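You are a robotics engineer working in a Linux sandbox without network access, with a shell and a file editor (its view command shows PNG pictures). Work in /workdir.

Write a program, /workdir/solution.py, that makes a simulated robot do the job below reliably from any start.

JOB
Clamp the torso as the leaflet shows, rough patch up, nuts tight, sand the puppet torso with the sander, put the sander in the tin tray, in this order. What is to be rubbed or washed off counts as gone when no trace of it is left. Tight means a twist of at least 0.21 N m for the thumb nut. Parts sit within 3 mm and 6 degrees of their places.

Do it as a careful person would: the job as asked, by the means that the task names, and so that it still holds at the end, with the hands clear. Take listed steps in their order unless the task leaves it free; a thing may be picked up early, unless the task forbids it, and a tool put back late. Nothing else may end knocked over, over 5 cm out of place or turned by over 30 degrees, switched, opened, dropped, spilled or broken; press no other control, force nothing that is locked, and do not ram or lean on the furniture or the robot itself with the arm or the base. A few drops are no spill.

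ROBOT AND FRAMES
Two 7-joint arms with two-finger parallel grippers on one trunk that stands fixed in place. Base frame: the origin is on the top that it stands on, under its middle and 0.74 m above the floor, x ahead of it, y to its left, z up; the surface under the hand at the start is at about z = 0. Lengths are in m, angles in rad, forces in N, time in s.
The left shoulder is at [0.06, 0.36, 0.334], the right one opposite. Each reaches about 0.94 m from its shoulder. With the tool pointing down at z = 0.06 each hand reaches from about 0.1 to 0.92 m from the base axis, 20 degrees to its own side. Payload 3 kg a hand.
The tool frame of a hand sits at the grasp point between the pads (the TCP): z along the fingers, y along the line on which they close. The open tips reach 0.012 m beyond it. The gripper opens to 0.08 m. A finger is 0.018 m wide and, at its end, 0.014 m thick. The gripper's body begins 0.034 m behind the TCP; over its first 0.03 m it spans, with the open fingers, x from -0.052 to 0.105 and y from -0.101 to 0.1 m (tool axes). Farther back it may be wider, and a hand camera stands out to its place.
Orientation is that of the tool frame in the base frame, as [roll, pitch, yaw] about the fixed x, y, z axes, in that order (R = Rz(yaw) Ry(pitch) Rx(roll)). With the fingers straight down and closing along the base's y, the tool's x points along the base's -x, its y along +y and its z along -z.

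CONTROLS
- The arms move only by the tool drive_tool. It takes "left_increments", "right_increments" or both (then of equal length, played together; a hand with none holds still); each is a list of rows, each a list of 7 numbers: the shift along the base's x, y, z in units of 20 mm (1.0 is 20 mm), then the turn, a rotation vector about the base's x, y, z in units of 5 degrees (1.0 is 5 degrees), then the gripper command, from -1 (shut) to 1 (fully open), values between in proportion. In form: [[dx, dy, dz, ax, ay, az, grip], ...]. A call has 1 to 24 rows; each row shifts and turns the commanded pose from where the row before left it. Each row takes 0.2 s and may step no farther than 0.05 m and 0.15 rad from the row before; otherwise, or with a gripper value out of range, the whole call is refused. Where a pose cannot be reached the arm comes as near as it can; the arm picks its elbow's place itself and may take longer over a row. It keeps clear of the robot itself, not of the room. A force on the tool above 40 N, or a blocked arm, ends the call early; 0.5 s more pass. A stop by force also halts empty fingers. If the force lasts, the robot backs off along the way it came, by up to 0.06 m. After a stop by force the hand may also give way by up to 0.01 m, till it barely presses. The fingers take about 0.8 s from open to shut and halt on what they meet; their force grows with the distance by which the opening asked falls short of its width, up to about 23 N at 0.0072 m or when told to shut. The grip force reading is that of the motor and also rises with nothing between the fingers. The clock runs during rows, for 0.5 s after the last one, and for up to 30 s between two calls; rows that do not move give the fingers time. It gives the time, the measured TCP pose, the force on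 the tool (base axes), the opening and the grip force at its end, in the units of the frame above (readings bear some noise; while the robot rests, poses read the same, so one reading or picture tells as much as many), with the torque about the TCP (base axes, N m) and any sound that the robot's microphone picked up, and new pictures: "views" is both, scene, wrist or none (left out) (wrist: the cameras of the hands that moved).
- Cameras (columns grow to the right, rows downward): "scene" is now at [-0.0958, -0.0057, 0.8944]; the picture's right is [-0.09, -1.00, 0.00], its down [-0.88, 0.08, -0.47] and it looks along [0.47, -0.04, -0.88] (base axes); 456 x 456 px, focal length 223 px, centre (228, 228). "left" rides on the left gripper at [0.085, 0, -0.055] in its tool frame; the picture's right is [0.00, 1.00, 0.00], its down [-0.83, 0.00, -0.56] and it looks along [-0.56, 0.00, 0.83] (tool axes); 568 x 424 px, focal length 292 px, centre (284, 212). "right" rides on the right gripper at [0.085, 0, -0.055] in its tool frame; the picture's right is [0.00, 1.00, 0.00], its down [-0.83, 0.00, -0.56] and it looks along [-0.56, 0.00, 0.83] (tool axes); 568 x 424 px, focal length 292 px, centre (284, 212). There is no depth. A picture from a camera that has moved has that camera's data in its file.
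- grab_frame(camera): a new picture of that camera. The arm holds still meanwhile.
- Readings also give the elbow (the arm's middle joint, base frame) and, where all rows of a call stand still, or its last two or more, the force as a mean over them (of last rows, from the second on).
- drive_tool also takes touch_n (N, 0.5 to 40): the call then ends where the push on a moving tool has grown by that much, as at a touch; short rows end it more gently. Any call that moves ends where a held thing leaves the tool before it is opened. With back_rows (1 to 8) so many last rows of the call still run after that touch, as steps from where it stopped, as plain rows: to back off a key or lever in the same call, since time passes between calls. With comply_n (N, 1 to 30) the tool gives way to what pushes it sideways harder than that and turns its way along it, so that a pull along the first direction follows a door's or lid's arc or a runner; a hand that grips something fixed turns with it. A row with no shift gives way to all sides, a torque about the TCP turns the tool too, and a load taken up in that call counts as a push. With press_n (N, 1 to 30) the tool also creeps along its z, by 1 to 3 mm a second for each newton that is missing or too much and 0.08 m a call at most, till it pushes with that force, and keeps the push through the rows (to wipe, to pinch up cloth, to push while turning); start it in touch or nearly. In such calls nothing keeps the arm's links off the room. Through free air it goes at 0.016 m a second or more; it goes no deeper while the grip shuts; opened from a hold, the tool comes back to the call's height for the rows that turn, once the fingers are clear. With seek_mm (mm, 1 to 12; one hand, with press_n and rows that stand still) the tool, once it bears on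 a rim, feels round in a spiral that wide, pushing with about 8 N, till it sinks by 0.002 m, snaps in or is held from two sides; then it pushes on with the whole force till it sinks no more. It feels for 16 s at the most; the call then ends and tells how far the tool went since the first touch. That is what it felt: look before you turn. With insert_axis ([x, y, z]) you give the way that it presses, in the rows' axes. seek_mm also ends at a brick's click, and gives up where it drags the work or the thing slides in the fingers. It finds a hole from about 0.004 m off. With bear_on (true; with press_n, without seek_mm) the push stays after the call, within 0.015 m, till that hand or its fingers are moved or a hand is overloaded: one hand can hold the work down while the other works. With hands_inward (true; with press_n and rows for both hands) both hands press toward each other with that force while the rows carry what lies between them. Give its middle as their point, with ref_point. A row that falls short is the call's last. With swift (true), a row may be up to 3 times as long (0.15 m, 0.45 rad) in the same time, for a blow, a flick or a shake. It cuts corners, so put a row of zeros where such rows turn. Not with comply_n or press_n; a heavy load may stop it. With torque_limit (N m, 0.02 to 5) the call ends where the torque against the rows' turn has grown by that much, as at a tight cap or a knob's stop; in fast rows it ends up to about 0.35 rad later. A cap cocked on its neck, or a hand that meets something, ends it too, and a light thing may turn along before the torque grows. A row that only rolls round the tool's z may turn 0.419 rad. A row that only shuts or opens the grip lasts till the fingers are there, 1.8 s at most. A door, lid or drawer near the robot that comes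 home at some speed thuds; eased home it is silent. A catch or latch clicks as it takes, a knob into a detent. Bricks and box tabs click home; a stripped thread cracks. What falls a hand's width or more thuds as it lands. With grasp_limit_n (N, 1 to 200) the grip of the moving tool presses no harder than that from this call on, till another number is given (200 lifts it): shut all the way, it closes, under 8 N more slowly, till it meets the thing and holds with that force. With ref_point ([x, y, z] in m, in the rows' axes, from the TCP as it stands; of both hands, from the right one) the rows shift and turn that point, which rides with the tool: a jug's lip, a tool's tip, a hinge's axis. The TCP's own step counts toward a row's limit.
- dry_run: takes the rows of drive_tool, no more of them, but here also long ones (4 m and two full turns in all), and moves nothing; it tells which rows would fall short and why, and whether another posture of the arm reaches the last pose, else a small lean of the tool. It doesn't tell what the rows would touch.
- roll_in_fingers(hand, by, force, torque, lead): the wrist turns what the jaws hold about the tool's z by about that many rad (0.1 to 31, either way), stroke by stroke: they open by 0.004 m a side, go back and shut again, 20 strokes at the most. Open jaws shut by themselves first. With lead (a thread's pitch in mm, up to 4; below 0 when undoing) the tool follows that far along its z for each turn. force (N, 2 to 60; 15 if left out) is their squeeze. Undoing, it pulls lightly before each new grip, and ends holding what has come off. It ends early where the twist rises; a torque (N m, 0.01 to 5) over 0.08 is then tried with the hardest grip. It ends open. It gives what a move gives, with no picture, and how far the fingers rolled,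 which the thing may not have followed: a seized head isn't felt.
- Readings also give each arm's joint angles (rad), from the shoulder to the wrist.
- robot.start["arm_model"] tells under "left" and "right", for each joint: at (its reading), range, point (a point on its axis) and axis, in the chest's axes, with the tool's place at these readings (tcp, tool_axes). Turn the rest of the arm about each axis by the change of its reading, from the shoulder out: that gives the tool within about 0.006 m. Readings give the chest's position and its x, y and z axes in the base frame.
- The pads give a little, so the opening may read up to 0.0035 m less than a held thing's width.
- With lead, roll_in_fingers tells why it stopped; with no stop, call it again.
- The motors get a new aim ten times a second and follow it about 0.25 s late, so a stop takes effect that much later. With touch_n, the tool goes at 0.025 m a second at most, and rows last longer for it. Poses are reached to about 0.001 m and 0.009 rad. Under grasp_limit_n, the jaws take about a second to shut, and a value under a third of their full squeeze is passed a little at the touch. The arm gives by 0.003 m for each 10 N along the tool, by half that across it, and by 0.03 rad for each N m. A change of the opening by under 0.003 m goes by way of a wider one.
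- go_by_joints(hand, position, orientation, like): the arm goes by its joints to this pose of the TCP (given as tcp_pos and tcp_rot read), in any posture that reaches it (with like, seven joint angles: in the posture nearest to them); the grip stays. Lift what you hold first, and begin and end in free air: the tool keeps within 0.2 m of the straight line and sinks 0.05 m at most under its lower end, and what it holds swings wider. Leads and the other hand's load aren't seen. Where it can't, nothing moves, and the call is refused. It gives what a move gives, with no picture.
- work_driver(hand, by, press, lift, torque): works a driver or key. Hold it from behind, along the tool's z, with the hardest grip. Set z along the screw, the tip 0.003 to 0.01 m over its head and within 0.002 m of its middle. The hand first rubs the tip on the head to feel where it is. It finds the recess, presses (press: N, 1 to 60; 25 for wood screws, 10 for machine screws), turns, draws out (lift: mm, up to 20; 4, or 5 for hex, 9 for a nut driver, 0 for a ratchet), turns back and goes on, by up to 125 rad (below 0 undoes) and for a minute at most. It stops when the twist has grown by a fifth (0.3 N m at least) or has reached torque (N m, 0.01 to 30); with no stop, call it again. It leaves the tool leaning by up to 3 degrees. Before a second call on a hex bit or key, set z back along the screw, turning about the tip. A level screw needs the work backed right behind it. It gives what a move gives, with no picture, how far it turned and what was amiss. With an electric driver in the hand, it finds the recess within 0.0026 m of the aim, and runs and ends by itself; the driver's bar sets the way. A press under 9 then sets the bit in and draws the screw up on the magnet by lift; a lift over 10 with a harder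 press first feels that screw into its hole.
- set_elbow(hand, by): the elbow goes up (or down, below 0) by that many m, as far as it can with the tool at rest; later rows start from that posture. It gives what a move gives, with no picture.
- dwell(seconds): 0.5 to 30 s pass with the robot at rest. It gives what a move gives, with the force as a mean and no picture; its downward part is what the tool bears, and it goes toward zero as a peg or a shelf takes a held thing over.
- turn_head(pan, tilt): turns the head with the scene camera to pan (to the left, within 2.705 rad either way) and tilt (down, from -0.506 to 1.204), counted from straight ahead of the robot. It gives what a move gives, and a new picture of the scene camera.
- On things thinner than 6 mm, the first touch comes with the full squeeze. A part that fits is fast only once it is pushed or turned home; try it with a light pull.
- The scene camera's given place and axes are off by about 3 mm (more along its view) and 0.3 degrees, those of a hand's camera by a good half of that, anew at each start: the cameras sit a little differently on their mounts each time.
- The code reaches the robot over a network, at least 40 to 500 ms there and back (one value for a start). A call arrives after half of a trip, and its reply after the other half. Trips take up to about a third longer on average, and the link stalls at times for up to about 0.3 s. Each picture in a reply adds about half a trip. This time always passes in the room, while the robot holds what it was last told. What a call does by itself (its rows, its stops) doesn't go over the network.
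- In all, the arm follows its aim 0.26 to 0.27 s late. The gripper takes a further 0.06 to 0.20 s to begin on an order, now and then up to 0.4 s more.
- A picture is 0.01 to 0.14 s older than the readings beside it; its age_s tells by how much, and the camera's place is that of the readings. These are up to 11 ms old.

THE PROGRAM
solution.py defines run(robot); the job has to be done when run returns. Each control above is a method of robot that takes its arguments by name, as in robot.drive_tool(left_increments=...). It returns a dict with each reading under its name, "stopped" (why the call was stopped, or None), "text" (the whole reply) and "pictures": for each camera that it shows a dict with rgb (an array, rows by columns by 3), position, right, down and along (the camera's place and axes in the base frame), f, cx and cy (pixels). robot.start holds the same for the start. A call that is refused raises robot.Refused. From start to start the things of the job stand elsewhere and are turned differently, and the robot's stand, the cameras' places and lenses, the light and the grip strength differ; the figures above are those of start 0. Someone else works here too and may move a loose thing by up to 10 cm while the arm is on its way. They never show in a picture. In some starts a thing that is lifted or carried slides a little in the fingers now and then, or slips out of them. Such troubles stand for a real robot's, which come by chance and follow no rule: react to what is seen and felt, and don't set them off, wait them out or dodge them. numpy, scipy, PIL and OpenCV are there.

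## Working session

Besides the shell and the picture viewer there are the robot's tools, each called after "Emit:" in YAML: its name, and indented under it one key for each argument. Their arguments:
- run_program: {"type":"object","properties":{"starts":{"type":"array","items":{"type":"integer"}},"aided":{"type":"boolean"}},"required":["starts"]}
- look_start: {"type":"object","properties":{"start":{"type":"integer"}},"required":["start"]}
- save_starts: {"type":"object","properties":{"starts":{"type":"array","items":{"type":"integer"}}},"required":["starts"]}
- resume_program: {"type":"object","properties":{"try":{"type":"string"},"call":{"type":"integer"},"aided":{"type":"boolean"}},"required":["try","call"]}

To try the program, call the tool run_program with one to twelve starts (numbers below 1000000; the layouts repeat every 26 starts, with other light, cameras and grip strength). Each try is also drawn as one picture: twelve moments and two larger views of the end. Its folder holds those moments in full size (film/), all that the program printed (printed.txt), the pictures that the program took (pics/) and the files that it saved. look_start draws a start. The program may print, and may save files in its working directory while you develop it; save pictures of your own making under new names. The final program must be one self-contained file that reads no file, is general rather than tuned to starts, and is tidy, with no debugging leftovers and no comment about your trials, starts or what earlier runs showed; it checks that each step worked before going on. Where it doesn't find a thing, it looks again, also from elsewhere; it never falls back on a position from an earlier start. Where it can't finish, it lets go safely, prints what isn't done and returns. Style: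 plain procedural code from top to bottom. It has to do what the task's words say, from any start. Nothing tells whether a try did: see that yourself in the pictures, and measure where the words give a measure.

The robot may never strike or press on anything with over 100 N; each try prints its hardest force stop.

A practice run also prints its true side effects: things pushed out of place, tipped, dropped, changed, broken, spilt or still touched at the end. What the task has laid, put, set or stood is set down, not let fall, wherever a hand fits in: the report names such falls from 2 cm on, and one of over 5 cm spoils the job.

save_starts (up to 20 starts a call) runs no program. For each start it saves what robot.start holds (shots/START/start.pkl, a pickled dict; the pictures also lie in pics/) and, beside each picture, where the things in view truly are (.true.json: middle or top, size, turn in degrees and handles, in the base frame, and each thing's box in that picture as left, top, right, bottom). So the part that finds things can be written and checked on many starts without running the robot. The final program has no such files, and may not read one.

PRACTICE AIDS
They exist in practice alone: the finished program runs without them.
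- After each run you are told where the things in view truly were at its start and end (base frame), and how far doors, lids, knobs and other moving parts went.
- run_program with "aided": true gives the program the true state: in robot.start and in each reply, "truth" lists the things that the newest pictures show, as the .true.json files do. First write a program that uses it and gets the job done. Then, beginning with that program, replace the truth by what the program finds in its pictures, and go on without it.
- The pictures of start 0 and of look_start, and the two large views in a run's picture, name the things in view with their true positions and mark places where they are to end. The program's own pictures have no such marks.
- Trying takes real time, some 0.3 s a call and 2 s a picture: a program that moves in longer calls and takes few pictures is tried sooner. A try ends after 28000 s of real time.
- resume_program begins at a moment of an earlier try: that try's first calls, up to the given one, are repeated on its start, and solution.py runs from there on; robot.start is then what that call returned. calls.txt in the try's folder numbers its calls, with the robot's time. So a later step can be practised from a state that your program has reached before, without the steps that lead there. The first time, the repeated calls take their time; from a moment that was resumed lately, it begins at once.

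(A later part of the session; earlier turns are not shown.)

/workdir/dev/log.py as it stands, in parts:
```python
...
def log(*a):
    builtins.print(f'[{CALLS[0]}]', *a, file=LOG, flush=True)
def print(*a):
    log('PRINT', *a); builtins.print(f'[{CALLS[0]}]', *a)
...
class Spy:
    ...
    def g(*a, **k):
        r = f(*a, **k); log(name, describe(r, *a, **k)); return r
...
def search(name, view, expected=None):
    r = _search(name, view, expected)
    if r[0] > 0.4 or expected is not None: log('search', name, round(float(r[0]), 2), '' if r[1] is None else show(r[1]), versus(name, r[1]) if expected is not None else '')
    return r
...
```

Emit:
run_program:
  starts: [13,14,15,16,17,18,19,20,21,22,23,24]
  aided: true

```text
start 13: the program ran to its end; ended at 1085 s after 603 calls; force stops 0; side effects: none; picture: runs/050_start13/film.png
truly, at the start (base frame, m): waist cradle middle [0.3, 0.072, 0.017], turned 162.0 degrees; puppet torso middle [0.459, 0.263, 0.029], turned 119.0 degrees; clamp bar middle [0.281, -0.345, 0.013], turned -87.0 degrees; thumb nut middle [0.222, -0.065, 0.009], turned -40.0 degrees; thumb nut middle [0.173, -0.234, 0.009], turned -40.0 degrees; sander middle [0.411, -0.363, 0.016], turned -28.0 degrees; jig tray top [0.335, -0.503, 0.004], turned 177.0 degrees; leaflet middle [0.625, -0.201, 0.133], turned -99.0 degrees; torso rest middle [0.477, 0.175, 0.014], turned -95.0 degrees
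truly, at the end (base frame, m): waist cradle middle [0.356, -0.081, 0.035], turned 81.0 degrees; puppet torso middle [0.349, -0.131, 0.052], turned -99.0 degrees; clamp bar middle [0.357, -0.082, 0.065], turned -99.0 degrees; thumb nut middle [0.398, -0.088, 0.086], turned -77.0 degrees; thumb nut middle [0.315, -0.074, 0.086], turned -177.0 degrees; sander middle [0.335, -0.505, 0.02], turned -2.0 degrees; jig tray top [0.335, -0.503, 0.004], turned 177.0 degrees
[603] The torso is clamped and sanded, and the sander is in the tray.

start 14: the program ran to its end; ended at 837 s after 495 calls; force stops 0; side effects: none; picture: runs/050_start14/film.png
truly, at the start (base frame, m): waist cradle middle [0.137, 0.099, 0.017], turned -143.0 degrees; puppet torso middle [0.502, 0.31, 0.026], turned 70.0 degrees; clamp bar middle [0.108, -0.142, 0.013], turned -168.0 degrees; thumb nut middle [0.004, -0.192, 0.009], turned 140.0 degrees; sander middle [0.248, -0.205, 0.016], turned 176.0 degrees; jig tray top [0.321, -0.371, 0.004], turned -87.0 degrees; leaflet middle [0.554, -0.059, 0.133], turned -99.0 degrees; torso rest middle [0.434, 0.257, 0.014], turned -99.0 degrees; tin tray middle [0.321, -0.371, 0.009], turned -87.0 degrees
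truly, at the end (base frame, m): waist cradle middle [0.06, 0.135, 0.013], turned -104.0 degrees; clamp bar middle [0.108, -0.142, 0.013], turned -168.0 degrees; thumb nut middle [0.004, -0.192, 0.009], turned 140.0 degrees; thumb nut middle [0.175, -0.242, 0.009], turned 95.0 degrees; sander middle [0.248, -0.205, 0.016], turned 176.0 degrees; jig tray top [0.321, -0.371, 0.004], turned -87.0 degrees; tin tray middle [0.321, -0.371, 0.009], turned -87.0 degrees; leaflet middle [0.554, -0.059, 0.133], turned -99.0 degrees
[43] Setback in "put the cradle on the studs": the cradle slipped out of the fingers
[99] Setback in "put the cradle on the studs": not found: cradle
[150] Setback in "put the cradle on the studs": not found: cradle
[198] Setback in "put the cradle on the studs": not found: cradle
[248] Setback in "put the cradle on the studs": not found: cradle
[295] Setback in "put the cradle on the studs": not found: cradle
[345] Setback in "put the cradle on the studs": not found: cradle
[394] Setback in "put the cradle on the studs": not found: cradle
[445] Setback in "put the cradle on the studs": not found: cradle
[495] Setback in "put the cradle on the studs": not found: cradle
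[495] Not done: put the cradle on the studs; lay the torso in the cradle; put the bar over the torso; screw the first nut on; screw the second nut on; retighten the first nut; retighten the second nut; check the torso in the clamp; sand the rough patch; put the sander in the tray; check the torso again; take the hands clear

start 15: the program ran to its end; ended at 1068 s after 592 calls; force stops 1, the hardest at 40 N; side effects: none; picture: runs/050_start15/film.png
truly, at the start (base frame, m): waist cradle middle [0.16, 0.083, 0.017], turned 107.0 degrees; puppet torso middle [0.59, 0.379, 0.025], turned -22.0 degrees; clamp bar middle [0.188, -0.262, 0.013], turned 150.0 degrees; thumb nut middle [0.179, -0.011, 0.009], turned 30.0 degrees; thumb nut middle [0.216, -0.086, 0.009], turned 143.0 degrees; sander middle [0.438, -0.212, 0.016], turned 12.0 degrees; jig tray top [0.347, -0.303, 0.004], turned -131.0 degrees; leaflet middle [0.625, -0.059, 0.133], turned -99.0 degrees; torso rest middle [0.521, 0.303, 0.014], turned -126.0 degrees
truly, at the end (base frame, m): waist cradle middle [0.357, 0.06, 0.035], turned 81.0 degrees; puppet torso middle [0.349, 0.012, 0.052], turned -99.0 degrees; clamp bar middle [0.356, 0.06, 0.065], turned 81.0 degrees; thumb nut middle [0.398, 0.054, 0.086], turned 24.0 degrees; thumb nut middle [0.315, 0.067, 0.086], turned 139.0 degrees; sander middle [0.349, -0.302, 0.02], turned 139.0 degrees; jig tray top [0.347, -0.303, 0.004], turned -131.0 degrees
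[290] Setback in "screw the first nut on": the left hand met something while it turned
[592] The torso is clamped and sanded, and the sander is in the tray.

start 16: the program ran to its end; ended at 4191 s after 2182 calls; force stops 0; side effects: jig block was dropped, not set down; sander was let fall 7 cm into its place; picture: runs/050_start16/film.png
truly, at the start (base frame, m): waist cradle middle [0.319, 0.099, 0.017], turned 62.0 degrees; puppet torso middle [0.475, 0.139, 0.031], turned -100.0 degrees; clamp bar middle [0.203, -0.103, 0.013], turned 31.0 degrees; thumb nut middle [0.336, -0.288, 0.009], turned 65.0 degrees; thumb nut middle [0.224, -0.315, 0.009], turned 84.0 degrees; sander middle [0.43, -0.357, 0.016], turned 6.0 degrees; jig tray top [0.266, -0.48, 0.004], turned -16.0 degrees; torso rest middle [0.475, 0.14, 0.014], turned -100.0 degrees; leaflet middle [0.625, -0.201, 0.133], turned -99.0 degrees; tin tray middle [0.266, -0.48, 0.009], turned -16.0 degrees
truly, at the end (base frame, m): waist cradle middle [0.358, -0.081, 0.035], turned 80.0 degrees; puppet torso middle [0.349, -0.13, 0.052], turned -100.0 degrees; clamp bar middle [0.357, -0.081, 0.065], turned 81.0 degrees; thumb nut middle [0.315, -0.074, 0.086], turned 80.0 degrees; thumb nut middle [0.398, -0.088, 0.086], turned -71.0 degrees; sander middle [0.323, 0.142, 0.021], turned -38.0 degrees; jig tray top [0.266, -0.48, 0.004], turned -16.0 degrees; torso rest middle [0.475, 0.14, 0.014], turned -100.0 degrees
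[503] Setback in "sand the rough patch": the sander slipped out of the fingers
[745] Setback in "put the sander in the tray": the sander slipped out of the fingers
[928] Setback in "put the sander in the tray": the sander could not be taken
[1073] Setback in "put the sander in the tray": the sander could not be taken
[1167] Setback in "put the sander in the tray": the sander could not be taken
[1364] Setback in "put the sander in the tray": the sander could not be taken
[1504] Setback in "put the sander in the tray": the sander could not be taken
[1682] Setback in "put the sander in the tray": the sander could not be taken
[1868] Setback in "put the sander in the tray": the sander could not be taken
[2025] Setback in "put the sander in the tray": the sander could not be taken
[2182] Setback in "put the sander in the tray": the sander could not be taken
[2182] Not done: put the sander in the tray; check the torso again; take the hands clear

start 17: the program ran to its end; ended at 953 s after 500 calls; force stops 0; side effects: none; picture: runs/050_start17/film.png
truly, at the start (base frame, m): waist cradle middle [0.129, -0.006, 0.017], turned 105.0 degrees; puppet torso middle [0.219, 0.233, 0.024], turned 89.0 degrees; clamp bar middle [0.365, -0.292, 0.013], turned 157.0 degrees; thumb nut middle [0.541, -0.306, 0.009], turned -107.0 degrees; thumb nut middle [0.282, -0.259, 0.009], turned -33.0 degrees; sander middle [0.461, -0.242, 0.016], turned 86.0 degrees; jig tray top [0.512, -0.412, 0.004], turned 100.0 degrees; leaflet middle [0.533, 0.047, 0.133], turned -52.0 degrees; tin tray middle [0.512, -0.412, 0.009], turned 100.0 degrees; torso rest middle [0.173, 0.187, 0.014], turned -63.0 degrees
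truly, at the end (base frame, m): waist cradle middle [0.26, -0.055, 0.035], turned 126.0 degrees; puppet torso middle [0.289, -0.096, 0.052], turned -54.0 degrees; clamp bar middle [0.26, -0.055, 0.065], turned 126.0 degrees; thumb nut middle [0.294, -0.03, 0.086], turned -82.0 degrees; thumb nut middle [0.225, -0.079, 0.086], turned -69.0 degrees; sander middle [0.513, -0.413, 0.02], turned 160.0 degrees; jig tray top [0.512, -0.412, 0.004], turned 100.0 degrees
[500] The torso is clamped and sanded, and the sander is in the tray.

start 18: the program ran to its end; ended at 1185 s after 655 calls; force stops 0; side effects: none; picture: runs/050_start18/film.png
truly, at the start (base frame, m): waist cradle middle [0.321, 0.089, 0.017], turned -67.0 degrees; puppet torso middle [0.612, 0.21, 0.024], turned -53.0 degrees; clamp bar middle [0.166, -0.128, 0.013], turned -147.0 degrees; thumb nut middle [0.347, -0.351, 0.009], turned -165.0 degrees; thumb nut middle [0.306, -0.298, 0.009], turned -101.0 degrees; sander middle [0.217, -0.249, 0.016], turned -149.0 degrees; jig tray top [0.418, -0.465, 0.004], turned -104.0 degrees; leaflet middle [0.625, -0.201, 0.133], turned -99.0 degrees; torso rest middle [0.542, 0.144, 0.014], turned -96.0 degrees; tin tray middle [0.418, -0.465, 0.009], turned -104.0 degrees
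truly, at the end (base frame, m): waist cradle middle [0.357, -0.082, 0.035], turned -100.0 degrees; puppet torso middle [0.349, -0.132, 0.052], turned -100.0 degrees; clamp bar middle [0.357, -0.082, 0.065], turned -99.0 degrees; thumb nut middle [0.398, -0.088, 0.086], turned 143.0 degrees; thumb nut middle [0.315, -0.074, 0.086], turned -101.0 degrees; sander middle [0.418, -0.467, 0.02], turned -74.0 degrees; jig tray top [0.418, -0.465, 0.004], turned -104.0 degrees
[184] Setback in "screw the first nut on": the first nut slipped out of the fingers
[362] Setback in "screw the second nut on": the second nut does not go onto its stud
[547] Setback in "sand the rough patch": the sander slipped out of the fingers
[653] The torso is clamped and sanded, and the sander is in the tray.

start 19: the program ran to its end; ended at 997 s after 534 calls; force stops 0; side effects: none; picture: runs/050_start19/film.png
truly, at the start (base frame, m): waist cradle middle [0.174, 0.051, 0.017], turned 98.0 degrees; puppet torso middle [0.336, 0.295, 0.023], turned -139.0 degrees; clamp bar middle [0.195, -0.287, 0.013], turned -160.0 degrees; thumb nut middle [0.113, -0.109, 0.009], turned 119.0 degrees; thumb nut middle [0.315, -0.311, 0.009], turned -72.0 degrees; sander middle [0.277, -0.163, 0.016], turned -118.0 degrees; jig tray top [0.436, -0.357, 0.004], turned -121.0 degrees; leaflet middle [0.625, -0.06, 0.133], turned -99.0 degrees; torso rest middle [0.506, 0.257, 0.014], turned -99.0 degrees; tin tray middle [0.436, -0.357, 0.009], turned -121.0 degrees
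truly, at the end (base frame, m): waist cradle middle [0.357, 0.061, 0.035], turned 81.0 degrees; puppet torso middle [0.349, 0.012, 0.052], turned -99.0 degrees; clamp bar middle [0.357, 0.06, 0.065], turned 81.0 degrees; thumb nut middle [0.398, 0.054, 0.086], turned 136.0 degrees; thumb nut middle [0.315, 0.067, 0.086], turned -71.0 degrees; sander middle [0.435, -0.358, 0.02], turned -61.0 degrees; jig tray top [0.436, -0.357, 0.004], turned -121.0 degrees
[533] The torso is clamped and sanded, and the sander is in the tray.

start 20: the program ran to its end; ended at 1028 s after 526 calls; force stops 1, the hardest at 40 N; side effects: none; picture: runs/050_start20/film.png
truly, at the start (base frame, m): waist cradle middle [0.142, 0.007, 0.017], turned -48.0 degrees; puppet torso middle [0.233, 0.226, 0.031], turned -83.0 degrees; clamp bar middle [0.397, -0.282, 0.013], turned -177.0 degrees; thumb nut middle [0.357, -0.424, 0.009], turned -134.0 degrees; thumb nut middle [0.346, -0.36, 0.009], turned 6.0 degrees; sander middle [0.153, -0.144, 0.016], turned 5.0 degrees; jig tray top [0.571, -0.305, 0.004], turned -75.0 degrees; leaflet middle [0.534, 0.05, 0.133], turned -54.0 degrees; tin tray middle [0.571, -0.305, 0.009], turned -75.0 degrees; torso rest middle [0.233, 0.226, 0.014], turned -83.0 degrees
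truly, at the end (base frame, m): waist cradle middle [0.26, -0.054, 0.035], turned -54.0 degrees; puppet torso middle [0.288, -0.095, 0.052], turned -54.0 degrees; clamp bar middle [0.259, -0.055, 0.065], turned 126.0 degrees; thumb nut middle [0.294, -0.03, 0.086], turned -144.0 degrees; thumb nut middle [0.225, -0.079, 0.086], turned -54.0 degrees; sander middle [0.568, -0.307, 0.02], turned 166.0 degrees; jig tray top [0.571, -0.305, 0.004], turned -75.0 degrees
[526] The torso is clamped and sanded, and the sander is in the tray.

start 21: the program ran to its end; ended at 1030 s after 559 calls; force stops 0; side effects: none; picture: runs/050_start21/film.png
truly, at the start (base frame, m): waist cradle middle [0.204, 0.076, 0.017], turned -29.0 degrees; puppet torso middle [0.385, 0.282, 0.023], turned -138.0 degrees; clamp bar middle [0.203, -0.284, 0.013], turned 20.0 degrees; sander middle [0.142, -0.126, 0.016], turned 42.0 degrees; jig tray top [0.48, -0.429, 0.004], turned -79.0 degrees; leaflet middle [0.623, -0.119, 0.133], turned -97.0 degrees; tin tray middle [0.48, -0.429, 0.009], turned -79.0 degrees; torso rest middle [0.506, 0.186, 0.014], turned -99.0 degrees
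truly, at the end (base frame, m): puppet torso middle [0.349, -0.058, 0.052], turned -99.0 degrees; clamp bar middle [0.357, -0.011, 0.065], turned -99.0 degrees; thumb nut middle [0.398, -0.017, 0.086], turned 136.0 degrees; sander middle [0.481, -0.43, 0.02], turned 131.0 degrees; jig tray top [0.48, -0.429, 0.004], turned -79.0 degrees
[559] The torso is clamped and sanded, and the sander is in the tray.

start 22: the program ran to its end; ended at 1262 s after 566 calls; force stops 4, the hardest at 40 N; side effects: none; picture: runs/050_start22/film.png
truly, at the start (base frame, m): waist cradle middle [0.168, 0.057, 0.017], turned 157.0 degrees; puppet torso middle [0.418, 0.409, 0.028], turned 90.0 degrees; clamp bar middle [0.341, -0.187, 0.013], turned -103.0 degrees; thumb nut middle [0.129, -0.155, 0.009], turned -24.0 degrees; thumb nut middle [0.258, -0.221, 0.009], turned -15.0 degrees; sander middle [0.193, -0.059, 0.016], turned 95.0 degrees; jig tray top [0.412, -0.377, 0.004], turned -71.0 degrees; leaflet middle [0.62, -0.066, 0.133], turned -97.0 degrees; torso rest middle [0.467, 0.325, 0.014], turned -78.0 degrees; tin tray middle [0.412, -0.377, 0.009], turned -71.0 degrees
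truly, at the end (base frame, m): waist cradle middle [0.357, 0.06, 0.035], turned 81.0 degrees; puppet torso middle [0.349, 0.011, 0.052], turned -99.0 degrees; clamp bar middle [0.358, 0.061, 0.065], turned -99.0 degrees; thumb nut middle [0.315, 0.067, 0.086], turned 2.0 degrees; thumb nut middle [0.398, 0.054, 0.086], turned -33.0 degrees; sander middle [0.413, -0.378, 0.02], turned 139.0 degrees; jig tray top [0.412, -0.377, 0.004], turned -71.0 degrees
[255] Setback in "screw the first nut on": the left hand met something while it turned
[278] Setback in "screw the first nut on": the left hand met something while it turned
[406] Setback in "screw the second nut on": the left hand met something while it turned
[566] The torso is clamped and sanded, and the sander is in the tray.

start 23: the program ran to its end; ended at 1059 s after 628 calls; force stops 0; side effects: none; picture: runs/050_start23/film.png
truly, at the start (base frame, m): waist cradle middle [0.155, 0.06, 0.017], turned 126.0 degrees; puppet torso middle [0.158, 0.177, 0.028], turned 17.0 degrees; clamp bar middle [0.285, -0.311, 0.013], turned -42.0 degrees; thumb nut middle [0.375, -0.251, 0.009], turned 122.0 degrees; thumb nut middle [0.347, -0.435, 0.009], turned -36.0 degrees; sander middle [0.158, -0.175, 0.016], turned -80.0 degrees; jig tray top [0.598, -0.297, 0.004], turned -31.0 degrees; leaflet middle [0.551, 0.029, 0.133], turned -55.0 degrees; tin tray middle [0.598, -0.297, 0.009], turned -31.0 degrees
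truly, at the end (base frame, m): waist cradle middle [0.26, -0.055, 0.035], turned 125.0 degrees; puppet torso middle [0.289, -0.095, 0.052], turned -55.0 degrees; clamp bar middle [0.26, -0.055, 0.065], turned -54.0 degrees; thumb nut middle [0.294, -0.03, 0.086], turned 125.0 degrees; thumb nut middle [0.225, -0.079, 0.086], turned 9.0 degrees; sander middle [0.598, -0.299, 0.02], turned -30.0 degrees; jig tray top [0.598, -0.297, 0.004], turned -31.0 degrees
[430] Setback in "screw the second nut on": the second nut is not seen at its place
[628] The torso is clamped and sanded, and the sander is in the tray.

start 24: the program ran to its end; ended at 978 s after 542 calls; force stops 0; side effects: none; picture: runs/050_start24/film.png
truly, at the start (base frame, m): waist cradle middle [0.145, -0.117, 0.017], turned 16.0 degrees; puppet torso middle [0.06, 0.172, 0.023], turned -177.0 degrees; clamp bar middle [0.434, -0.332, 0.013], turned 123.0 degrees; thumb nut middle [0.319, -0.266, 0.009], turned -37.0 degrees; thumb nut middle [0.426, -0.247, 0.009], turned -79.0 degrees; sander middle [0.223, -0.284, 0.016], turned 28.0 degrees; jig tray top [0.598, -0.333, 0.004], turned -34.0 degrees; leaflet middle [0.534, 0.05, 0.133], turned -54.0 degrees; tin tray middle [0.598, -0.333, 0.009], turned -34.0 degrees; torso rest middle [0.226, 0.189, 0.014], turned -54.0 degrees
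truly, at the end (base frame, m): waist cradle middle [0.26, -0.054, 0.035], turned 126.0 degrees; puppet torso middle [0.289, -0.095, 0.052], turned -55.0 degrees; clamp bar middle [0.26, -0.054, 0.065], turned 126.0 degrees; thumb nut middle [0.294, -0.03, 0.086], turned -61.0 degrees; thumb nut middle [0.225, -0.079, 0.086], turned -61.0 degrees; sander middle [0.598, -0.33, 0.02], turned 25.0 degrees; jig tray top [0.598, -0.333, 0.004], turned -34.0 degrees
[542] The torso is clamped and sanded, and the sander is in the tray.
```

```bash
cd /workdir; awk '/===== sand the rough/,/\[790\]/' runs/050_start16/log.txt | grep -v "press_n\|patch_shows\| v[0-9]* " | cut -c1-200 | awk 'NR<22 || /\[(6[6-9]|7[0-9])[0-9]\]/' | head -100
```

```text
[461] ===== sand the rough patch t 877.3 cpu 106
[461] best_grasp sander n=2 cost 8.1 right
[461] best_grasp sander n=2500 cost 3.0 right
[464]   drive r  [ 411.7 -338.9  147.8] F [ 0.6 -0.4 -0.2] gap 60.0  
[466] search sander 0.99 [ 430.6 -357.1    0. ] r[0.  0.  6.3] err [ 0.6 -0.1 -0.2] yaw 6/6.0 tilt 0/0
[467]   go_by r  [ 422.8 -336.6   67.6] F [-0.4  0.8  0.1] gap 60.0  UNLIKE [ 0.1  0.1  0.1  2.9  0.3 -0.  -1.9] [ 0.7 -0.3 -0.8  2.9 -0.5  0.3 -1.3]
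[470]   drive r {'touch_n': 6} [ 428.5 -334.8   22.2] F [ 0.1 -0.3  0.3] gap 60.0  
[471]   go_by r  [ 428.1 -336.    22.5] F [-0.1  0.4  0.1] gap 60.0  
[472]   drive r  [ 428.  -336.    22.6] F [-0.8  0.4  0.7] gap 40.8  
[473]   drive r  [ 413.8 -338.8  141.8] F [0.1 0.5 0. ] gap 40.8  
[475] load sander True 51 0.98 moved [ 0.2 -0.3 -2.6] r[-1.7 -0.1  0. ] err [ 0.3 -1.   0.6] yaw -173/7.0 tilt 5/5
[475] best_grasp sander n=2 cost 1.0 left
[475] best_grasp sander n=2 cost 1.1 left
[475] best_grasp sander n=2 cost 1.8 right
[475] best_grasp sander n=2 cost 1.0 left
[475] best_grasp sander n=2 cost 1.0 left
[475] best_grasp sander n=2 cost 1.8 right
[475] best_grasp sander n=2 cost 1.5 right
[475] best_grasp sander n=2 cost 1.6 right
[479] load sander True 2 1.0 moved [-1.5  1.4  0.6] r[-0.1  0.5 -0.3] err [-1.8 -0.5  0.1] yaw -96/83.0 tilt 1/1
[480]   go_by r  [181.5  22.2  45.4] F [ 0.3  0.1 -0.1] gap 40.4  
[661]   drive l {'touch_n': 6} [336.   74.2  21.2] F [-0.4  0.4 -0.6] gap 60.6  
[662]   go_by l  [335.8  74.5  20.9] F [-0.1 -0.3 -0.2] gap 60.6  
[663]   drive l  [336.4  73.9  20.3] F [ 0.7  0.8 -0.5] gap 40.8  
[664]   drive l  [339.1  72.1 139.8] F [ 0.4  0.  -0.4] gap 40.8  
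[666] load sander True 2 1.0 moved [ 1.2 -0.9 -1.3] r[-0.9  0.7  0.3] err [-0.3 -0.1  0.7] yaw 171/171.0 tilt 1/0
[666] best_grasp sander n=2 cost inf left
[666] best_grasp sander n=2 cost inf left
[666] best_grasp sander n=2 cost inf left
[666] best_grasp sander n=2 cost inf left
[666] best_grasp sander n=2 cost inf left
[666] best_grasp sander n=2 cost inf left
[666] best_grasp sander n=2 cost inf left
[666] best_grasp sander n=2 cost inf left
[669] load sander True 2 1.0 moved [1.5 0.3 0.1] r[ 0.2 -0.6 -0. ] err [-0.9  1.2  0.6] yaw 179/179.0 tilt 1/1
[670]   go_by l  [361.1 134.8  44. ] F [ 0.5  0.1 -1.2] gap 40.8  
[671]   drive l {'touch_n': 3} [361.5 135.3  20. ] F [ 0.3 -0.2  0.3] gap 40.8 stopped in row 10 (left hand): TOUCH 
[672]   drive l  [361.5 135.3  20. ] F [0.2 0.9 0.9] gap 54.3  
[673]   drive l  [359.5 133.8 140.8] F [ 0.1  0.  -0.2] gap 54.3  
[673] best_grasp sander n=2 cost inf left
[673] best_grasp sander n=2500 cost 0.5 left
[675]   drive l  [360.8 138.9 150.3] F [-0.6  0.8  0.1] gap 60.7  
[677] search sander 1.0 [361.1 121.1   0. ] r[ 0.   0.  -0.6] err [ 0.1 -0.9 -0.2] yaw -1/179.0 tilt 0/0
[678]   go_by l  [361.8 139.   70.7] F [-0.1 -0.1 -0.3] gap 60.7  
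[681]   drive l {'touch_n': 6} [362.6 139.8  27.1] F [ 0.2 -1.1  0.3] gap 60.7  
[682]   go_by l  [361.4 141.5  25.8] F [-0.3  0.  -0.1] gap 60.7  
[683]   drive l  [361.5 141.5  25.8] F [ 0.8 -1.  -0.4] gap 40.6  
[684]   drive l  [360.4 137.4 146.8] F [0.4 0.1 0.5] gap 40.6  
[686] load sander True 2 1.0 moved [ 0.9 -0.6 -1. ] r[-0.4 -0.9 -0.7] err [-0.4  0.2  0.7] yaw 179/179.0 tilt 1/0
[686] best_grasp sander n=2 cost inf left
[686] best_grasp sander n=2 cost inf left
[686] best_grasp sander n=2 cost inf left
[686] best_grasp sander n=2 cost inf left
[686] best_grasp sander n=2 cost inf left
[686] best_grasp sander n=2 cost inf left
[686] best_grasp sander n=2 cost inf left
[686] best_grasp sander n=2 cost inf left
[689] load sander True 51 1.0 moved [1.3 0.  0.4] r[ 0.3  0.3 -0.1] err [-1.   1.   0.3] yaw -169/-169.0 tilt 0/1
[690]   go_by l  [310.7 100.4  49.8] F [-0.3  0.   0.6] gap 40.6  UNLIKE [ 0.7  0.2  0.   2.8 -0.2  0.2 -0.4] [ 0.7 -0.2  0.2  2.8  0.   0.5 -0.6]
[691]   drive l {'touch_n': 3} [310.5  99.2  26.3] F [-0.5 -0.4  0. ] gap 40.6 stopped in row 10 (left hand): TOUCH 
[692]   drive l  [310.5  99.2  26.2] F [ 0.6 -0.3  0.3] gap 54.5  
[693]   drive l  [309.2 100.2 140.2] F [-0.2 -0.3  1.2] gap 54.5  
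[693] best_grasp sander n=2 cost inf left
[693] best_grasp sander n=2500 cost 0.5 left
[695]   drive l  [318.   58.9 150.4] F [ 0.2  0.  -0.4] gap 60.6  
[697] search sander 1.0 [313.8  79.9   0. ] r[  -0.    -0.  -169.1] err [-0.2 -0.1 -0.3] yaw -169/-169.0 tilt 0/0
[698]   go_by l  [317.8  60.2  70.2] F [-0.6  0.  -0.8] gap 60.6  
[701]   drive l {'touch_n': 6} [317.4  61.1  25.2] F [ 0.9 -1.  -0.3] gap 60.6  
[702]   go_by l  [317.6  62.1  25.3] F [-0.5  0.1  0.1] gap 60.6  
[703]   drive l  [317.2  62.2  25.3] F [ 0.4  0.2 -0.2] gap 40.6  
[704]   drive l  [318.2  56.7 144.8] F [ 0.6 -0.1 -0.4] gap 40.6  
[706] load sander True 2 1.0 moved [-0.1 -0.7 -0.4] r[ 0.1  0.3 -1.1] err [-0.5 -0.8  0.8] yaw -169/-169.0 tilt 0/0
[706] best_grasp sander n=2 cost inf left
[706] best_grasp sander n=2 cost inf left
[706] best_grasp sander n=2 cost inf left
[706] best_grasp sander n=2 cost inf left
[706] best_grasp sander n=2 cost inf left
[706] best_grasp sander n=2 cost inf left
[706] best_grasp sander n=2 cost inf left
[706] best_grasp sander n=2 cost inf left
[709] load sander True 2 1.0 moved [-0.3  1.2  0.1] r[0.  0.5 0.3] err [0.5 0.3 0.5] yaw -97/-97.0 tilt 1/0
[710]   go_by l  [358.1 102.1  50. ] F [-0.5 -0.3 -0.4] gap 40.6  
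[711]   drive l {'touch_n': 3} [358.8 102.8  25.7] F [-0.5  0.2 -0.8] gap 40.6 stopped in row 11 (left hand): TOUCH 
[712]   drive l  [358.3 102.   25.5] F [0.3 0.1 0.1] gap 54.6  
[713]   drive l  [359.6 101.3 141.3] F [0.4 0.4 0.4] gap 54.6  
[713] best_grasp sander n=2 cost inf left
[713] best_grasp sander n=2500 cost 0.6 left
[715]   drive l  [357.4 104.3 147.2] F [ 0.7  0.  -0.3] gap 60.4  
[717] search sander 0.91 [340.  105.5   0. ] r[ -0.   -0.  -97.2] err [ 0.   0.5 -0.3] yaw -97/-97.0 tilt 0/0
[718]   go_by l  [353.8 103.6  66.6] F [ 0.4 -0.6 -0.4] gap 60.4  
[721]   drive l {'touch_n': 6} [351.7 103.7  21.3] F [ 0.4 -0.1  0.5] gap 60.4  
[722]   go_by l  [351.9 103.7  22.7] F [-0.1 -0.3 -0.4] gap 60.4  
[723]   drive l  [351.8 103.8  22.5] F [-0.6 -0.3  0.7] gap 40.7  
[724]   drive l  [353.  104.3 144.1] F [-0.8 -0.7 -1. ] gap 40.7  
[726] load sander True 51 1.0 moved [-2.4  0.4 -1.2] r[-0.4  2.   1.4] err [ 0.7 -0.   0.4] yaw -96/-96.0 tilt 2/0
[726] best_grasp sander n=2 cost inf left
[726] best_grasp sander n=2 cost inf left
[726] best_grasp sander n=2 cost inf left
[726] best_grasp sander n=2 cost inf left
[726] best_grasp sander n=2 cost inf left
```

```bash
cd /workdir && awk '/\[(49[0-9]|50[0-9]|51[0-9]|73[0-9]|74[0-9]|75[0-9]|76[0-9])\]/' runs/050_start16/log.txt | grep -v "cost inf\| v[0-9]* " | cut -c1-200; grep -c "thud" runs/050_start16/log.txt; grep "thud" runs/050_start16/log.txt | cut -c1-180 | head
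```

```text
[494]   drive l  [201.9  18.2 145.7] F [0.  0.7 0.3] gap 59.6  
[496] search sander 0.99 [203.   20.7   0. ] r[ -0.   -0.  -96.8] err [-2.  -0.3 -0.3] yaw -97/83.0 tilt 0/0
[497]   go_by l  [203.9  20.4  67. ] F [ 1.2  0.9 -0.1] gap 59.6  
[500]   drive l {'touch_n': 6} [202.6  21.9  21.7] F [-0.8 -0.7 -0.7] gap 59.6  
[501]   go_by l  [203.5  21.5  21.5] F [-0.2 -0.2  0.2] gap 59.6  
[502]   drive l  [203.3  21.1  21.5] F [ 0.1 -0.2  1.5] gap 40.7  
[503]   drive l  [204.1  20.9 130.8] F [-0.3 -0.7  0.1] gap 0.0 stopped in row 7 (left hand): the held thing left the tool 
[503] PRINT Setback in "sand the rough patch": the sander slipped out of the fingers
[504]   drive l  [204.6  21.3 130.6] F [ 0.1 -0.1 -0.2] gap 13.9  
[505]   drive l  [204.2  21.9 144.1] F [-0.7  0.1  0.7] gap 13.9  
[510] search sander 0.98 [204.8  22.2   0. ] r[ 0.   0.  83.3] 
[510] best_grasp sander n=2 cost 4.1 left
[510] best_grasp sander n=2500 cost 0.6 left
[514]   drive l  [214.2  16.5 149.2] F [-0.3  0.2 -0.7] gap 59.7  
[516] search sander 0.98 [204.   22.5   0. ] r[ 0.  0. 83.] err [-2.   0.5 -0.3] yaw 83/83.0 tilt 0/0
[517]   go_by l  [212.3  19.6  69.5] F [-0.4  0.5 -0.2] gap 59.7  
[730]   go_by l  [326.   71.2  46.6] F [ 0.  -0.1  0. ] gap 40.6  
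[731]   drive l {'touch_n': 3} [326.3  72.4  23.7] F [-0.6  0.1  0.6] gap 40.6 stopped in row 10 (left hand): TOUCH 
[732]   drive l  [325.3  72.9  23.6] F [ 0.3 -1.5 -0.4] gap 54.7  
[733]   drive l  [327.1  72.5 139.4] F [0.8 0.  0.1] gap 54.7  
[733] best_grasp sander n=2500 cost 0.5 left
[736]   drive l  [306.4  82.5 150.2] F [-0.3 -0.2  0.1] gap 60.6  
[738] search sander 0.87 [315.9  78.9   0. ] r[ 0.   0.  56.9] err [-0.1 -0.1 -0.3] yaw 57/-123.0 tilt 0/0
[739]   go_by l  [303.9  85.7  70.8] F [0.6 0.1 0.5] gap 60.6  
[742]   drive l {'touch_n': 6} [303.8  86.4  26. ] F [ 0.5  0.3 -0.7] gap 60.6  
[743]   go_by l  [303.3  87.8  25.8] F [ 0.4  0.9 -0.2] gap 60.6  
[744]   drive l  [303.4  87.9  25.7] F [-0.5  0.3 -0.5] gap 40.5  
[745]   drive l  [305.2  84.3 146. ] F [-0.3 -0.1  0.5] gap 0.0 stopped in row 7 (left hand): the held thing left the tool 
[745] PRINT Setback in "put the sander in the tray": the sander slipped out of the fingers
[746]   drive l  [305.2  84.3 145.9] F [-0.9  0.1  0.2] gap 14.1  
[751] search sander 0.66 [322.5 147.9   0. ] r[  0.    0.  140.7] 
[754] search sander 0.63 [325.6 135.2   0. ] r[  0.   0. -38.] 
[762] search sander 0.54 [322.7 148.1   0. ] r[  0.    0.  136.9] 
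[765] search sander 0.47 [328.6 147.3   0. ] r[  0.    0.  142.3] 
[765] best_grasp sander n=2500 cost 1.0 right
0
```

```bash
cd /workdir && awk -F'[][]' '$2>745' runs/050_start16/log.txt | grep "touch_n\|load\|gap [0-4][0-9]\?\.\|PRINT" | cut -c1-150 | head -20;  awk -F'[][]' '$2>745' runs/050_start16/log.txt | grep -c "load sander"; echo; sed -n '/put the cradle/,/\[60\]/p' runs/050_start14/log.txt | tail -22 | cut -c1-170; echo; for s in 15 20 22; do grep -B5 -A1 "passed its limit" runs/050_start$s/log.txt | cut -c1-175 | head -22; echo; done
```

```text
[746]   drive l  [305.2  84.3 145.9] F [-0.9  0.1  0.2] gap 14.1  
[928] PRINT Setback in "put the sander in the tray": the sander could not be taken
[1073] PRINT Setback in "put the sander in the tray": the sander could not be taken
[1167] PRINT Setback in "put the sander in the tray": the sander could not be taken
[1364] PRINT Setback in "put the sander in the tray": the sander could not be taken
[1504] PRINT Setback in "put the sander in the tray": the sander could not be taken
[1682] PRINT Setback in "put the sander in the tray": the sander could not be taken
[1868] PRINT Setback in "put the sander in the tray": the sander could not be taken
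[2025] PRINT Setback in "put the sander in the tray": the sander could not be taken
[2182] PRINT Setback in "put the sander in the tray": the sander could not be taken
[2182] PRINT Not done: put the sander in the tray; check the torso again; take the hands clear
0

[414] v083 left
[418] v084 left
[425] v085 left
[431] v086 left
[438] v087 left
[445] v088 left
[445] PRINT Setback in "put the cradle on the studs": not found: cradle
[451] v089 left
[451] search cradle 0.53 [ 64.2 135.1   0. ] r[ 0.  0. 49.] 
[454] v090 left
[454] search cradle 0.41 [ 57.7 141.9   0. ] r[ 0.   0.  47.9] 
[458] v091 left
[462] v092 left
[465] v093 left
[469] v094 left
[476] v095 left
[482] v096 left
[487] v097 left
[495] v098 left
[495] PRINT Setback in "put the cradle on the studs": not found: cradle
[495] ===== set down what is held t 836.2 cpu 96
[495] PRINT Not done: put the cradle on the studs; lay the torso in the cradle; put the bar over the torso; screw the first nut on; screw the second nut on; retighten the

[285]   drive l  [315.4  66.4  94.1] F [ 1.2 -0.5  0. ] gap 31.1  
[286]   drive l {'torque_limit': 0.7} [315.7  66.7  93.9] F [ 2.9  1.2 -0.7] gap 30.9 tq 0.07 grip 26.2 [144.0]  
[287]   drive l  [315.   66.6  93.8] F [0.3 0.5 0.3] gap 47.7  
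[288]   drive l  [315.7  66.1  94.8] F [-0.6 -0.2 -0.3] gap 47.7  
[289]   drive l  [315.4  66.   94.6] F [-1.4 -0.2  0.2] gap 30.8  
[290]   drive l {'torque_limit': 0.7} [314.7  67.   94.5] F [-0.4  0.6  0.9] gap 30.8 tq 0.06 grip 25.8 [144.0] stopped in row 6 (left hand): the force on the tool passed its 
[290] PRINT Setback in "screw the first nut on": the left hand met something while it turned

[363] v048 right
[363] refit_jig 0.9 [286.  -92.7   0. ] r[  0.    0.  -54.3]
[364]   go_by r  [225.7 -80.8 120.1] F [ 0.1 -0.2 -0.9] gap 47.5  
[365]   drive r {'touch_n': 4} [225.5 -80.   95. ] F [ 0.1  0.3 -0.2] gap 47.5  
[366]   go_by r  [225.5 -80.   95.1] F [-1.2  0.   0.2] gap 47.5  
[367]   drive r  [225.8 -80.2  95.2] F [ 0.7 -1.7  1.1] gap 30.6 stopped in row 1 (right hand): the force on the tool passed its limit at 40 N (the readings are from after the
[368]   drive r {'torque_limit': 0.25} [225.6 -81.   95.1] F [ 0.6 -0.3  0.2] gap 31.1 tq -0.01 grip 22.3 [-142.0, -51.0] stopped in row 4 (right hand): the torque grew by the

[233]   drive l  [316.   67.4  95.6] F [ 0.4  0.4 -0.1] gap 47.7  
[234]   drive l  [315.5  67.6  95.4] F [-1.  -0.2  0.6] gap 31.3  
[235]   drive l {'torque_limit': 0.25} [315.7  66.7  94.8] F [ 0.8 -2.4  0.5] gap 31.3 tq -0.01 grip 27.1 [-76.0]  
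[236]   drive l  [315.5  66.7  95.7] F [ 0.5 -0.3 -0.6] gap 47.8  
[237]   drive l  [316.4  67.6  95.1] F [-0.5 -0.5 -0.1] gap 47.8  
[238]   drive l  [315.3  67.8  94.8] F [-0.6  0.8  0.9] gap 31.2 stopped in row 1 (left hand): the force on the tool passed its limit at 40 N (the readings are from after the 
[239]   drive l {'torque_limit': 0.25} [315.5  66.7  94.2] F [-0.4 -2.5  1.2] gap 31.1 tq 0.02 grip 29.6 [128.0]  
--
[250]   drive l  [315.4  66.2  94.2] F [ 0.3  0.3 -0.2] gap 30.9  
[251]   drive l {'torque_limit': 0.7} [315.7  66.5  93.9] F [ 2.3 -0.7  0.1] gap 30.9 tq 0.15 grip 23.4 [4.0]  
[252]   drive l  [315.7  66.5  93.9] F [-1.   0.1 -0.4] gap 48.3  
[253]   drive l  [315.5  66.1  95.1] F [-0.2 -1.2 -0.3] gap 48.3  
[254]   drive l  [315.4  66.1  95.1] F [ 0.5 -0.2 -0.4] gap 30.8  
[255]   drive l {'torque_limit': 0.7} [315.1  66.6  95.3] F [-0.6  2.5  2.7] gap 30.8 tq -0.03 grip 26.1 [4.0] stopped in row 3 (left hand): the force on the tool passed its l
[255] PRINT Setback in "screw the first nut on": the left hand met something while it turned
--
[273]   drive l  [315.2  66.6  95. ] F [ 0.7 -0.2  0.1] gap 30.6  
[274]   drive l {'torque_limit': 0.7} [315.4  66.7  95.5] F [2.2 0.7 0.9] gap 31.0 tq 0.22 grip 23.6 [4.0]  
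[275]   drive l  [315.4  66.7  95.4] F [0.1 0.  0.1] gap 48.1  
[276]   drive l  [315.1  66.1  95. ] F [0.3 0.  0.7] gap 48.1  
[277]   drive l  [315.4  66.2  94.8] F [1.9 1.2 1.5] gap 30.7  
[278]   drive l {'torque_limit': 0.7} [315.2  67.3  94.9] F [-2.1  0.9  1.2] gap 31.0 tq 0.29 grip 24.0 [3.0] stopped in row 8 (left hand): the force on the tool passed its li
```

```bash
cd /workdir && cat > /tmp/nut.py <<'EOF'
import re,sys,glob
for d in sorted(glob.glob(f'runs/{sys.argv[1]}_start*')):
    L=open(d+'/log.txt').read().split('\n'); out=[]; n=0; g=[]
    for l in L:
        if '=====' in l and 'nut' in l: out.append('\n   '+l.split('===== ')[1][:14]+':'); n=0
        m=re.search(r"'torque_limit': (0\.\d+)\}.*tq (\S+) grip (\S+) (\[.*?\])(.*)",l)
        if m and m[1]!='0.15':
            n+=1; g.append(float(m[3])); st='T' if 'torque grew' in m[5] else 'F' if 'force' in m[5] else ''
            if st or m[1]=='0.7': out.append(f" #{n}{st} {m[2]} {m[4].replace('.0','').replace(' ','')}")
    if g: print(d,'grip',min(g),sorted(g)[len(g)//2],max(g),''.join(out))
EOF
python3 /tmp/nut.py 050 | cut -c1-200
```

```text
runs/050_start13 grip 29.3 31.2 33.5 
   screw the firs: #14T -0.1 [-157] #15T 0.03 [-149] #16 0.3 [-174] #17 0.29 [-176]
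   screw the seco: #14T 0.04 [-49,-176] #15T -0.02 [-61,-176] #16 0.21 [-74,-176] #17 0.26 [-75,-176]
   retighten the : #1T -0.27 [-75,-174] #2T -0.3 [-75,-173] #3 0.35 [-75,-176] #4 0.39 [-75,-177]
   retighten the : #1T -0.05 [-75,-177] #2T -0.22 [-75,-177] #3 0.14 [-76,-177] #4 0.05 [-77,-177]
runs/050_start15 grip 25.4 26.0 26.6 
   screw the firs: #14T -0.1 [162] #15T -0.03 [156] #16 0.07 [144] #17F 0.06 [144] #18T 0.05 [144] #19T 0.0 [143] #20 0.21 [141] #21 0.14 [140]
   screw the seco: #14T 0.06 [29,140] #15T -0.12 [28,140] #16 0.24 [26,140] #17 0.23 [25,140]
   retighten the : #1T 0.04 [25,140] #2T -0.14 [25,140] #3 0.11 [25,139] #4 0.2 [25,139]
   retighten the : #1T 0.16 [26,139] #2T -0.02 [26,139] #3 0.25 [25,139] #4 0.28 [24,139]
runs/050_start16 grip 28.3 29.0 29.4 
   screw the firs: #14T -0.18 [97] #15T -0.14 [91] #16 0.42 [82] #17 0.18 [80]
   screw the seco: #14T -0.1 [80,-62] #15T -0.17 [80,-64] #16 0.27 [80,-68] #17 0.35 [80,-70]
   retighten the : #1T -0.16 [81,-70] #2T -0.07 [81,-70] #3 0.24 [81,-70] #4 0.23 [80,-70]
   retighten the : #1T -0.25 [80,-69] #2T -0.24 [80,-61] #3 0.32 [80,-67] #4 0.46 [80,-71]
runs/050_start17 grip 25.2 26.0 26.5 
   screw the firs: #14T -0.09 [-57] #15T 0.01 [-62] #16 0.14 [-64] #17 0.13 [-67]
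   screw the seco: #14T -0.21 [-75,-67] #15T -0.05 [-77,-67] #16 0.22 [-80,-67] #17 0.32 [-81,-67]
   retighten the : #1T -0.13 [-81,-67] #2T -0.04 [-81,-68] #3 0.16 [-81,-68] #4 0.28 [-81,-69]
   retighten the : #1T -0.04 [-81,-69] #2T 0.01 [-81,-69] #3 0.29 [-81,-69] #4 0.19 [-82,-69]
runs/050_start18 grip 21.3 22.0 22.6 
   screw the firs: #15T -0.2 [-84] #16T -0.06 [-84] #17 0.29 [-95] #18 0.26 [-97]
   screw the seco: #14T -0.12 [155,-97] #15T 0.04 [150,-97] #16 0.29 [146,-97] #17 0.24 [144,-97]
   retighten the : #1T -0.03 [144,-97] #2T 0.09 [144,-97] #3 0.09 [144,-99] #4 -0.04 [144,-101]
   retighten the : #1T 0.09 [145,-101] #3T -0.04 [144,-101] #4T 0.14 [144,-101] #5 0.16 [143,-101] #6 0.13 [143,-101]
runs/050_start19 grip 27.6 32.4 34.4 
   screw the firs: #14T -0.15 [-55] #15T -0.25 [-61] #16 0.38 [-72] #17 0.12 [-73]
   screw the seco: #14T -0.14 [158,-73] #15T 0.04 [163,-73] #16 0.28 [137,-73] #17 0.3 [137,-73]
   retighten the : #1T -0.21 [137,-62] #2T -0.04 [137,-60] #3 0.34 [137,-70] #4 0.48 [137,-71]
   retighten the : #1T -0.19 [142,-71] #2T -0.14 [141,-71] #3 0.33 [137,-71] #4 0.3 [136,-71]
runs/050_start20 grip 21.8 26.8 30.8 
   screw the firs: #14T -0.22 [-43] #15T -0.15 [-44] #16 0.15 [-49] #17 0.09 [-51]
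   screw the seco: #14T -0.17 [-131,-51] #15T 0.02 [-123,-51] #16 0.06 [-141,-51] #17 0.07 [-142,-51]
   retighten the : #1T -0.01 [-142,-51] #2T -0.11 [-142,-52] #3 0.21 [-142,-53] #4 0.2 [-141,-54]
   retighten the : #1T -0.11 [-142,-54] #2T -0.05 [-142,-54] #3 0.1 [-143,-54] #4 0.19 [-144,-54]
runs/050_start21 grip 34.3 34.9 35.8 
   screw the firs: #14T -0.05 [100] #15T -0.09 [96] #16 0.27 [79] #17 0.15 [77]
   screw the seco: #14T 0.01 [150,77] #15T -0.09 [151,77] #16 0.38 [137,77] #17 0.27 [135,77]
   retighten the : #1T -0.1 [135,77] #2T -0.02 [135,77] #3 0.22 [135,76] #4 0.29 [135,76]
   retighten the : #1T -0.24 [143,76] #2T -0.28 [143,76] #3 0.29 [137,76] #4 0.35 [136,76]
runs/050_start22 grip 22.3 26.4 30.7 
   screw the firs: #14T -0.25 [15] #15T -0.03 [9] #16 0.15 [4] #17F -0.03 [4] #18T -0.11 [5] #19T -0.33 [5] #20 0.22 [4] #21F 0.29 [3] #22T -0.16 [6] #23T -0.38 [6] #24 0.31 [5] #25 0.27 [4]
   screw the seco: #14T 0.01 [4,-9] #15T -0.01 [4,-17] #16F 0.16 [4,-29] #17T -0.07 [4,-29] #18T -0.19 [4,-28] #19 0.35 [4,-31] #20 0.29 [4,-32]
   retighten the : #1T -0.2 [6,-32] #2T -0.06 [7,-32] #3 0.34 [3,-32] #4 0.27 [2,-32]
   retighten the : #1T -0.07 [2,-32] #2T -0.02 [2,-32] #3 0.3 [2,-33] #4 0.18 [2,-34]
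runs/050_start23 grip 30.0 31.0 31.7 
   screw the firs: #14T 0.06 [17] #15T 0.01 [15] #16 0.21 [11] #17 0.25 [9]
   screw the seco: #14T -0.14 [139,9] #15T -0.07 [134,9] #16 0.16 [130,9] #17 0.19 [129,9] #18T -0.09 [129,9] #19T 0.02 [129,9] #20 0.16 [128,9] #21 0.17 [128,9]
   retighten the : #1T -0.12 [128,15] #2T -0.07 [128,14] #3 0.21 [128,10] #4 0.2 [128,9]
   retighten the : #1T -0.09 [126,9] #2T 0.02 [126,9] #3 0.25 [126,9] #4 0.15 [125,9]
runs/050_start24 grip 34.3 35.0 35.7 
   screw the firs: #14T 0.0 [-35] #15T -0.09 [-35] #16 0.27 [-57] #17 0.3 [-58]
   screw the seco: #14T 0.1 [-36,-58] #15T -0.05 [-40,-58] #16 0.31 [-59,-58] #17 0.26 [-60,-58]
   retighten the : #1T -0.28 [-60,-58] #2T -0.18 [-60,-58] #3 0.24 [-60,-59] #4 0.35 [-60,-61]
   retighten the : #1T -0.4 [-60,-61] #2T -0.2 [-60,-61] #3 0.36 [-61,-61] #4 0.3 [-61,-61]
```

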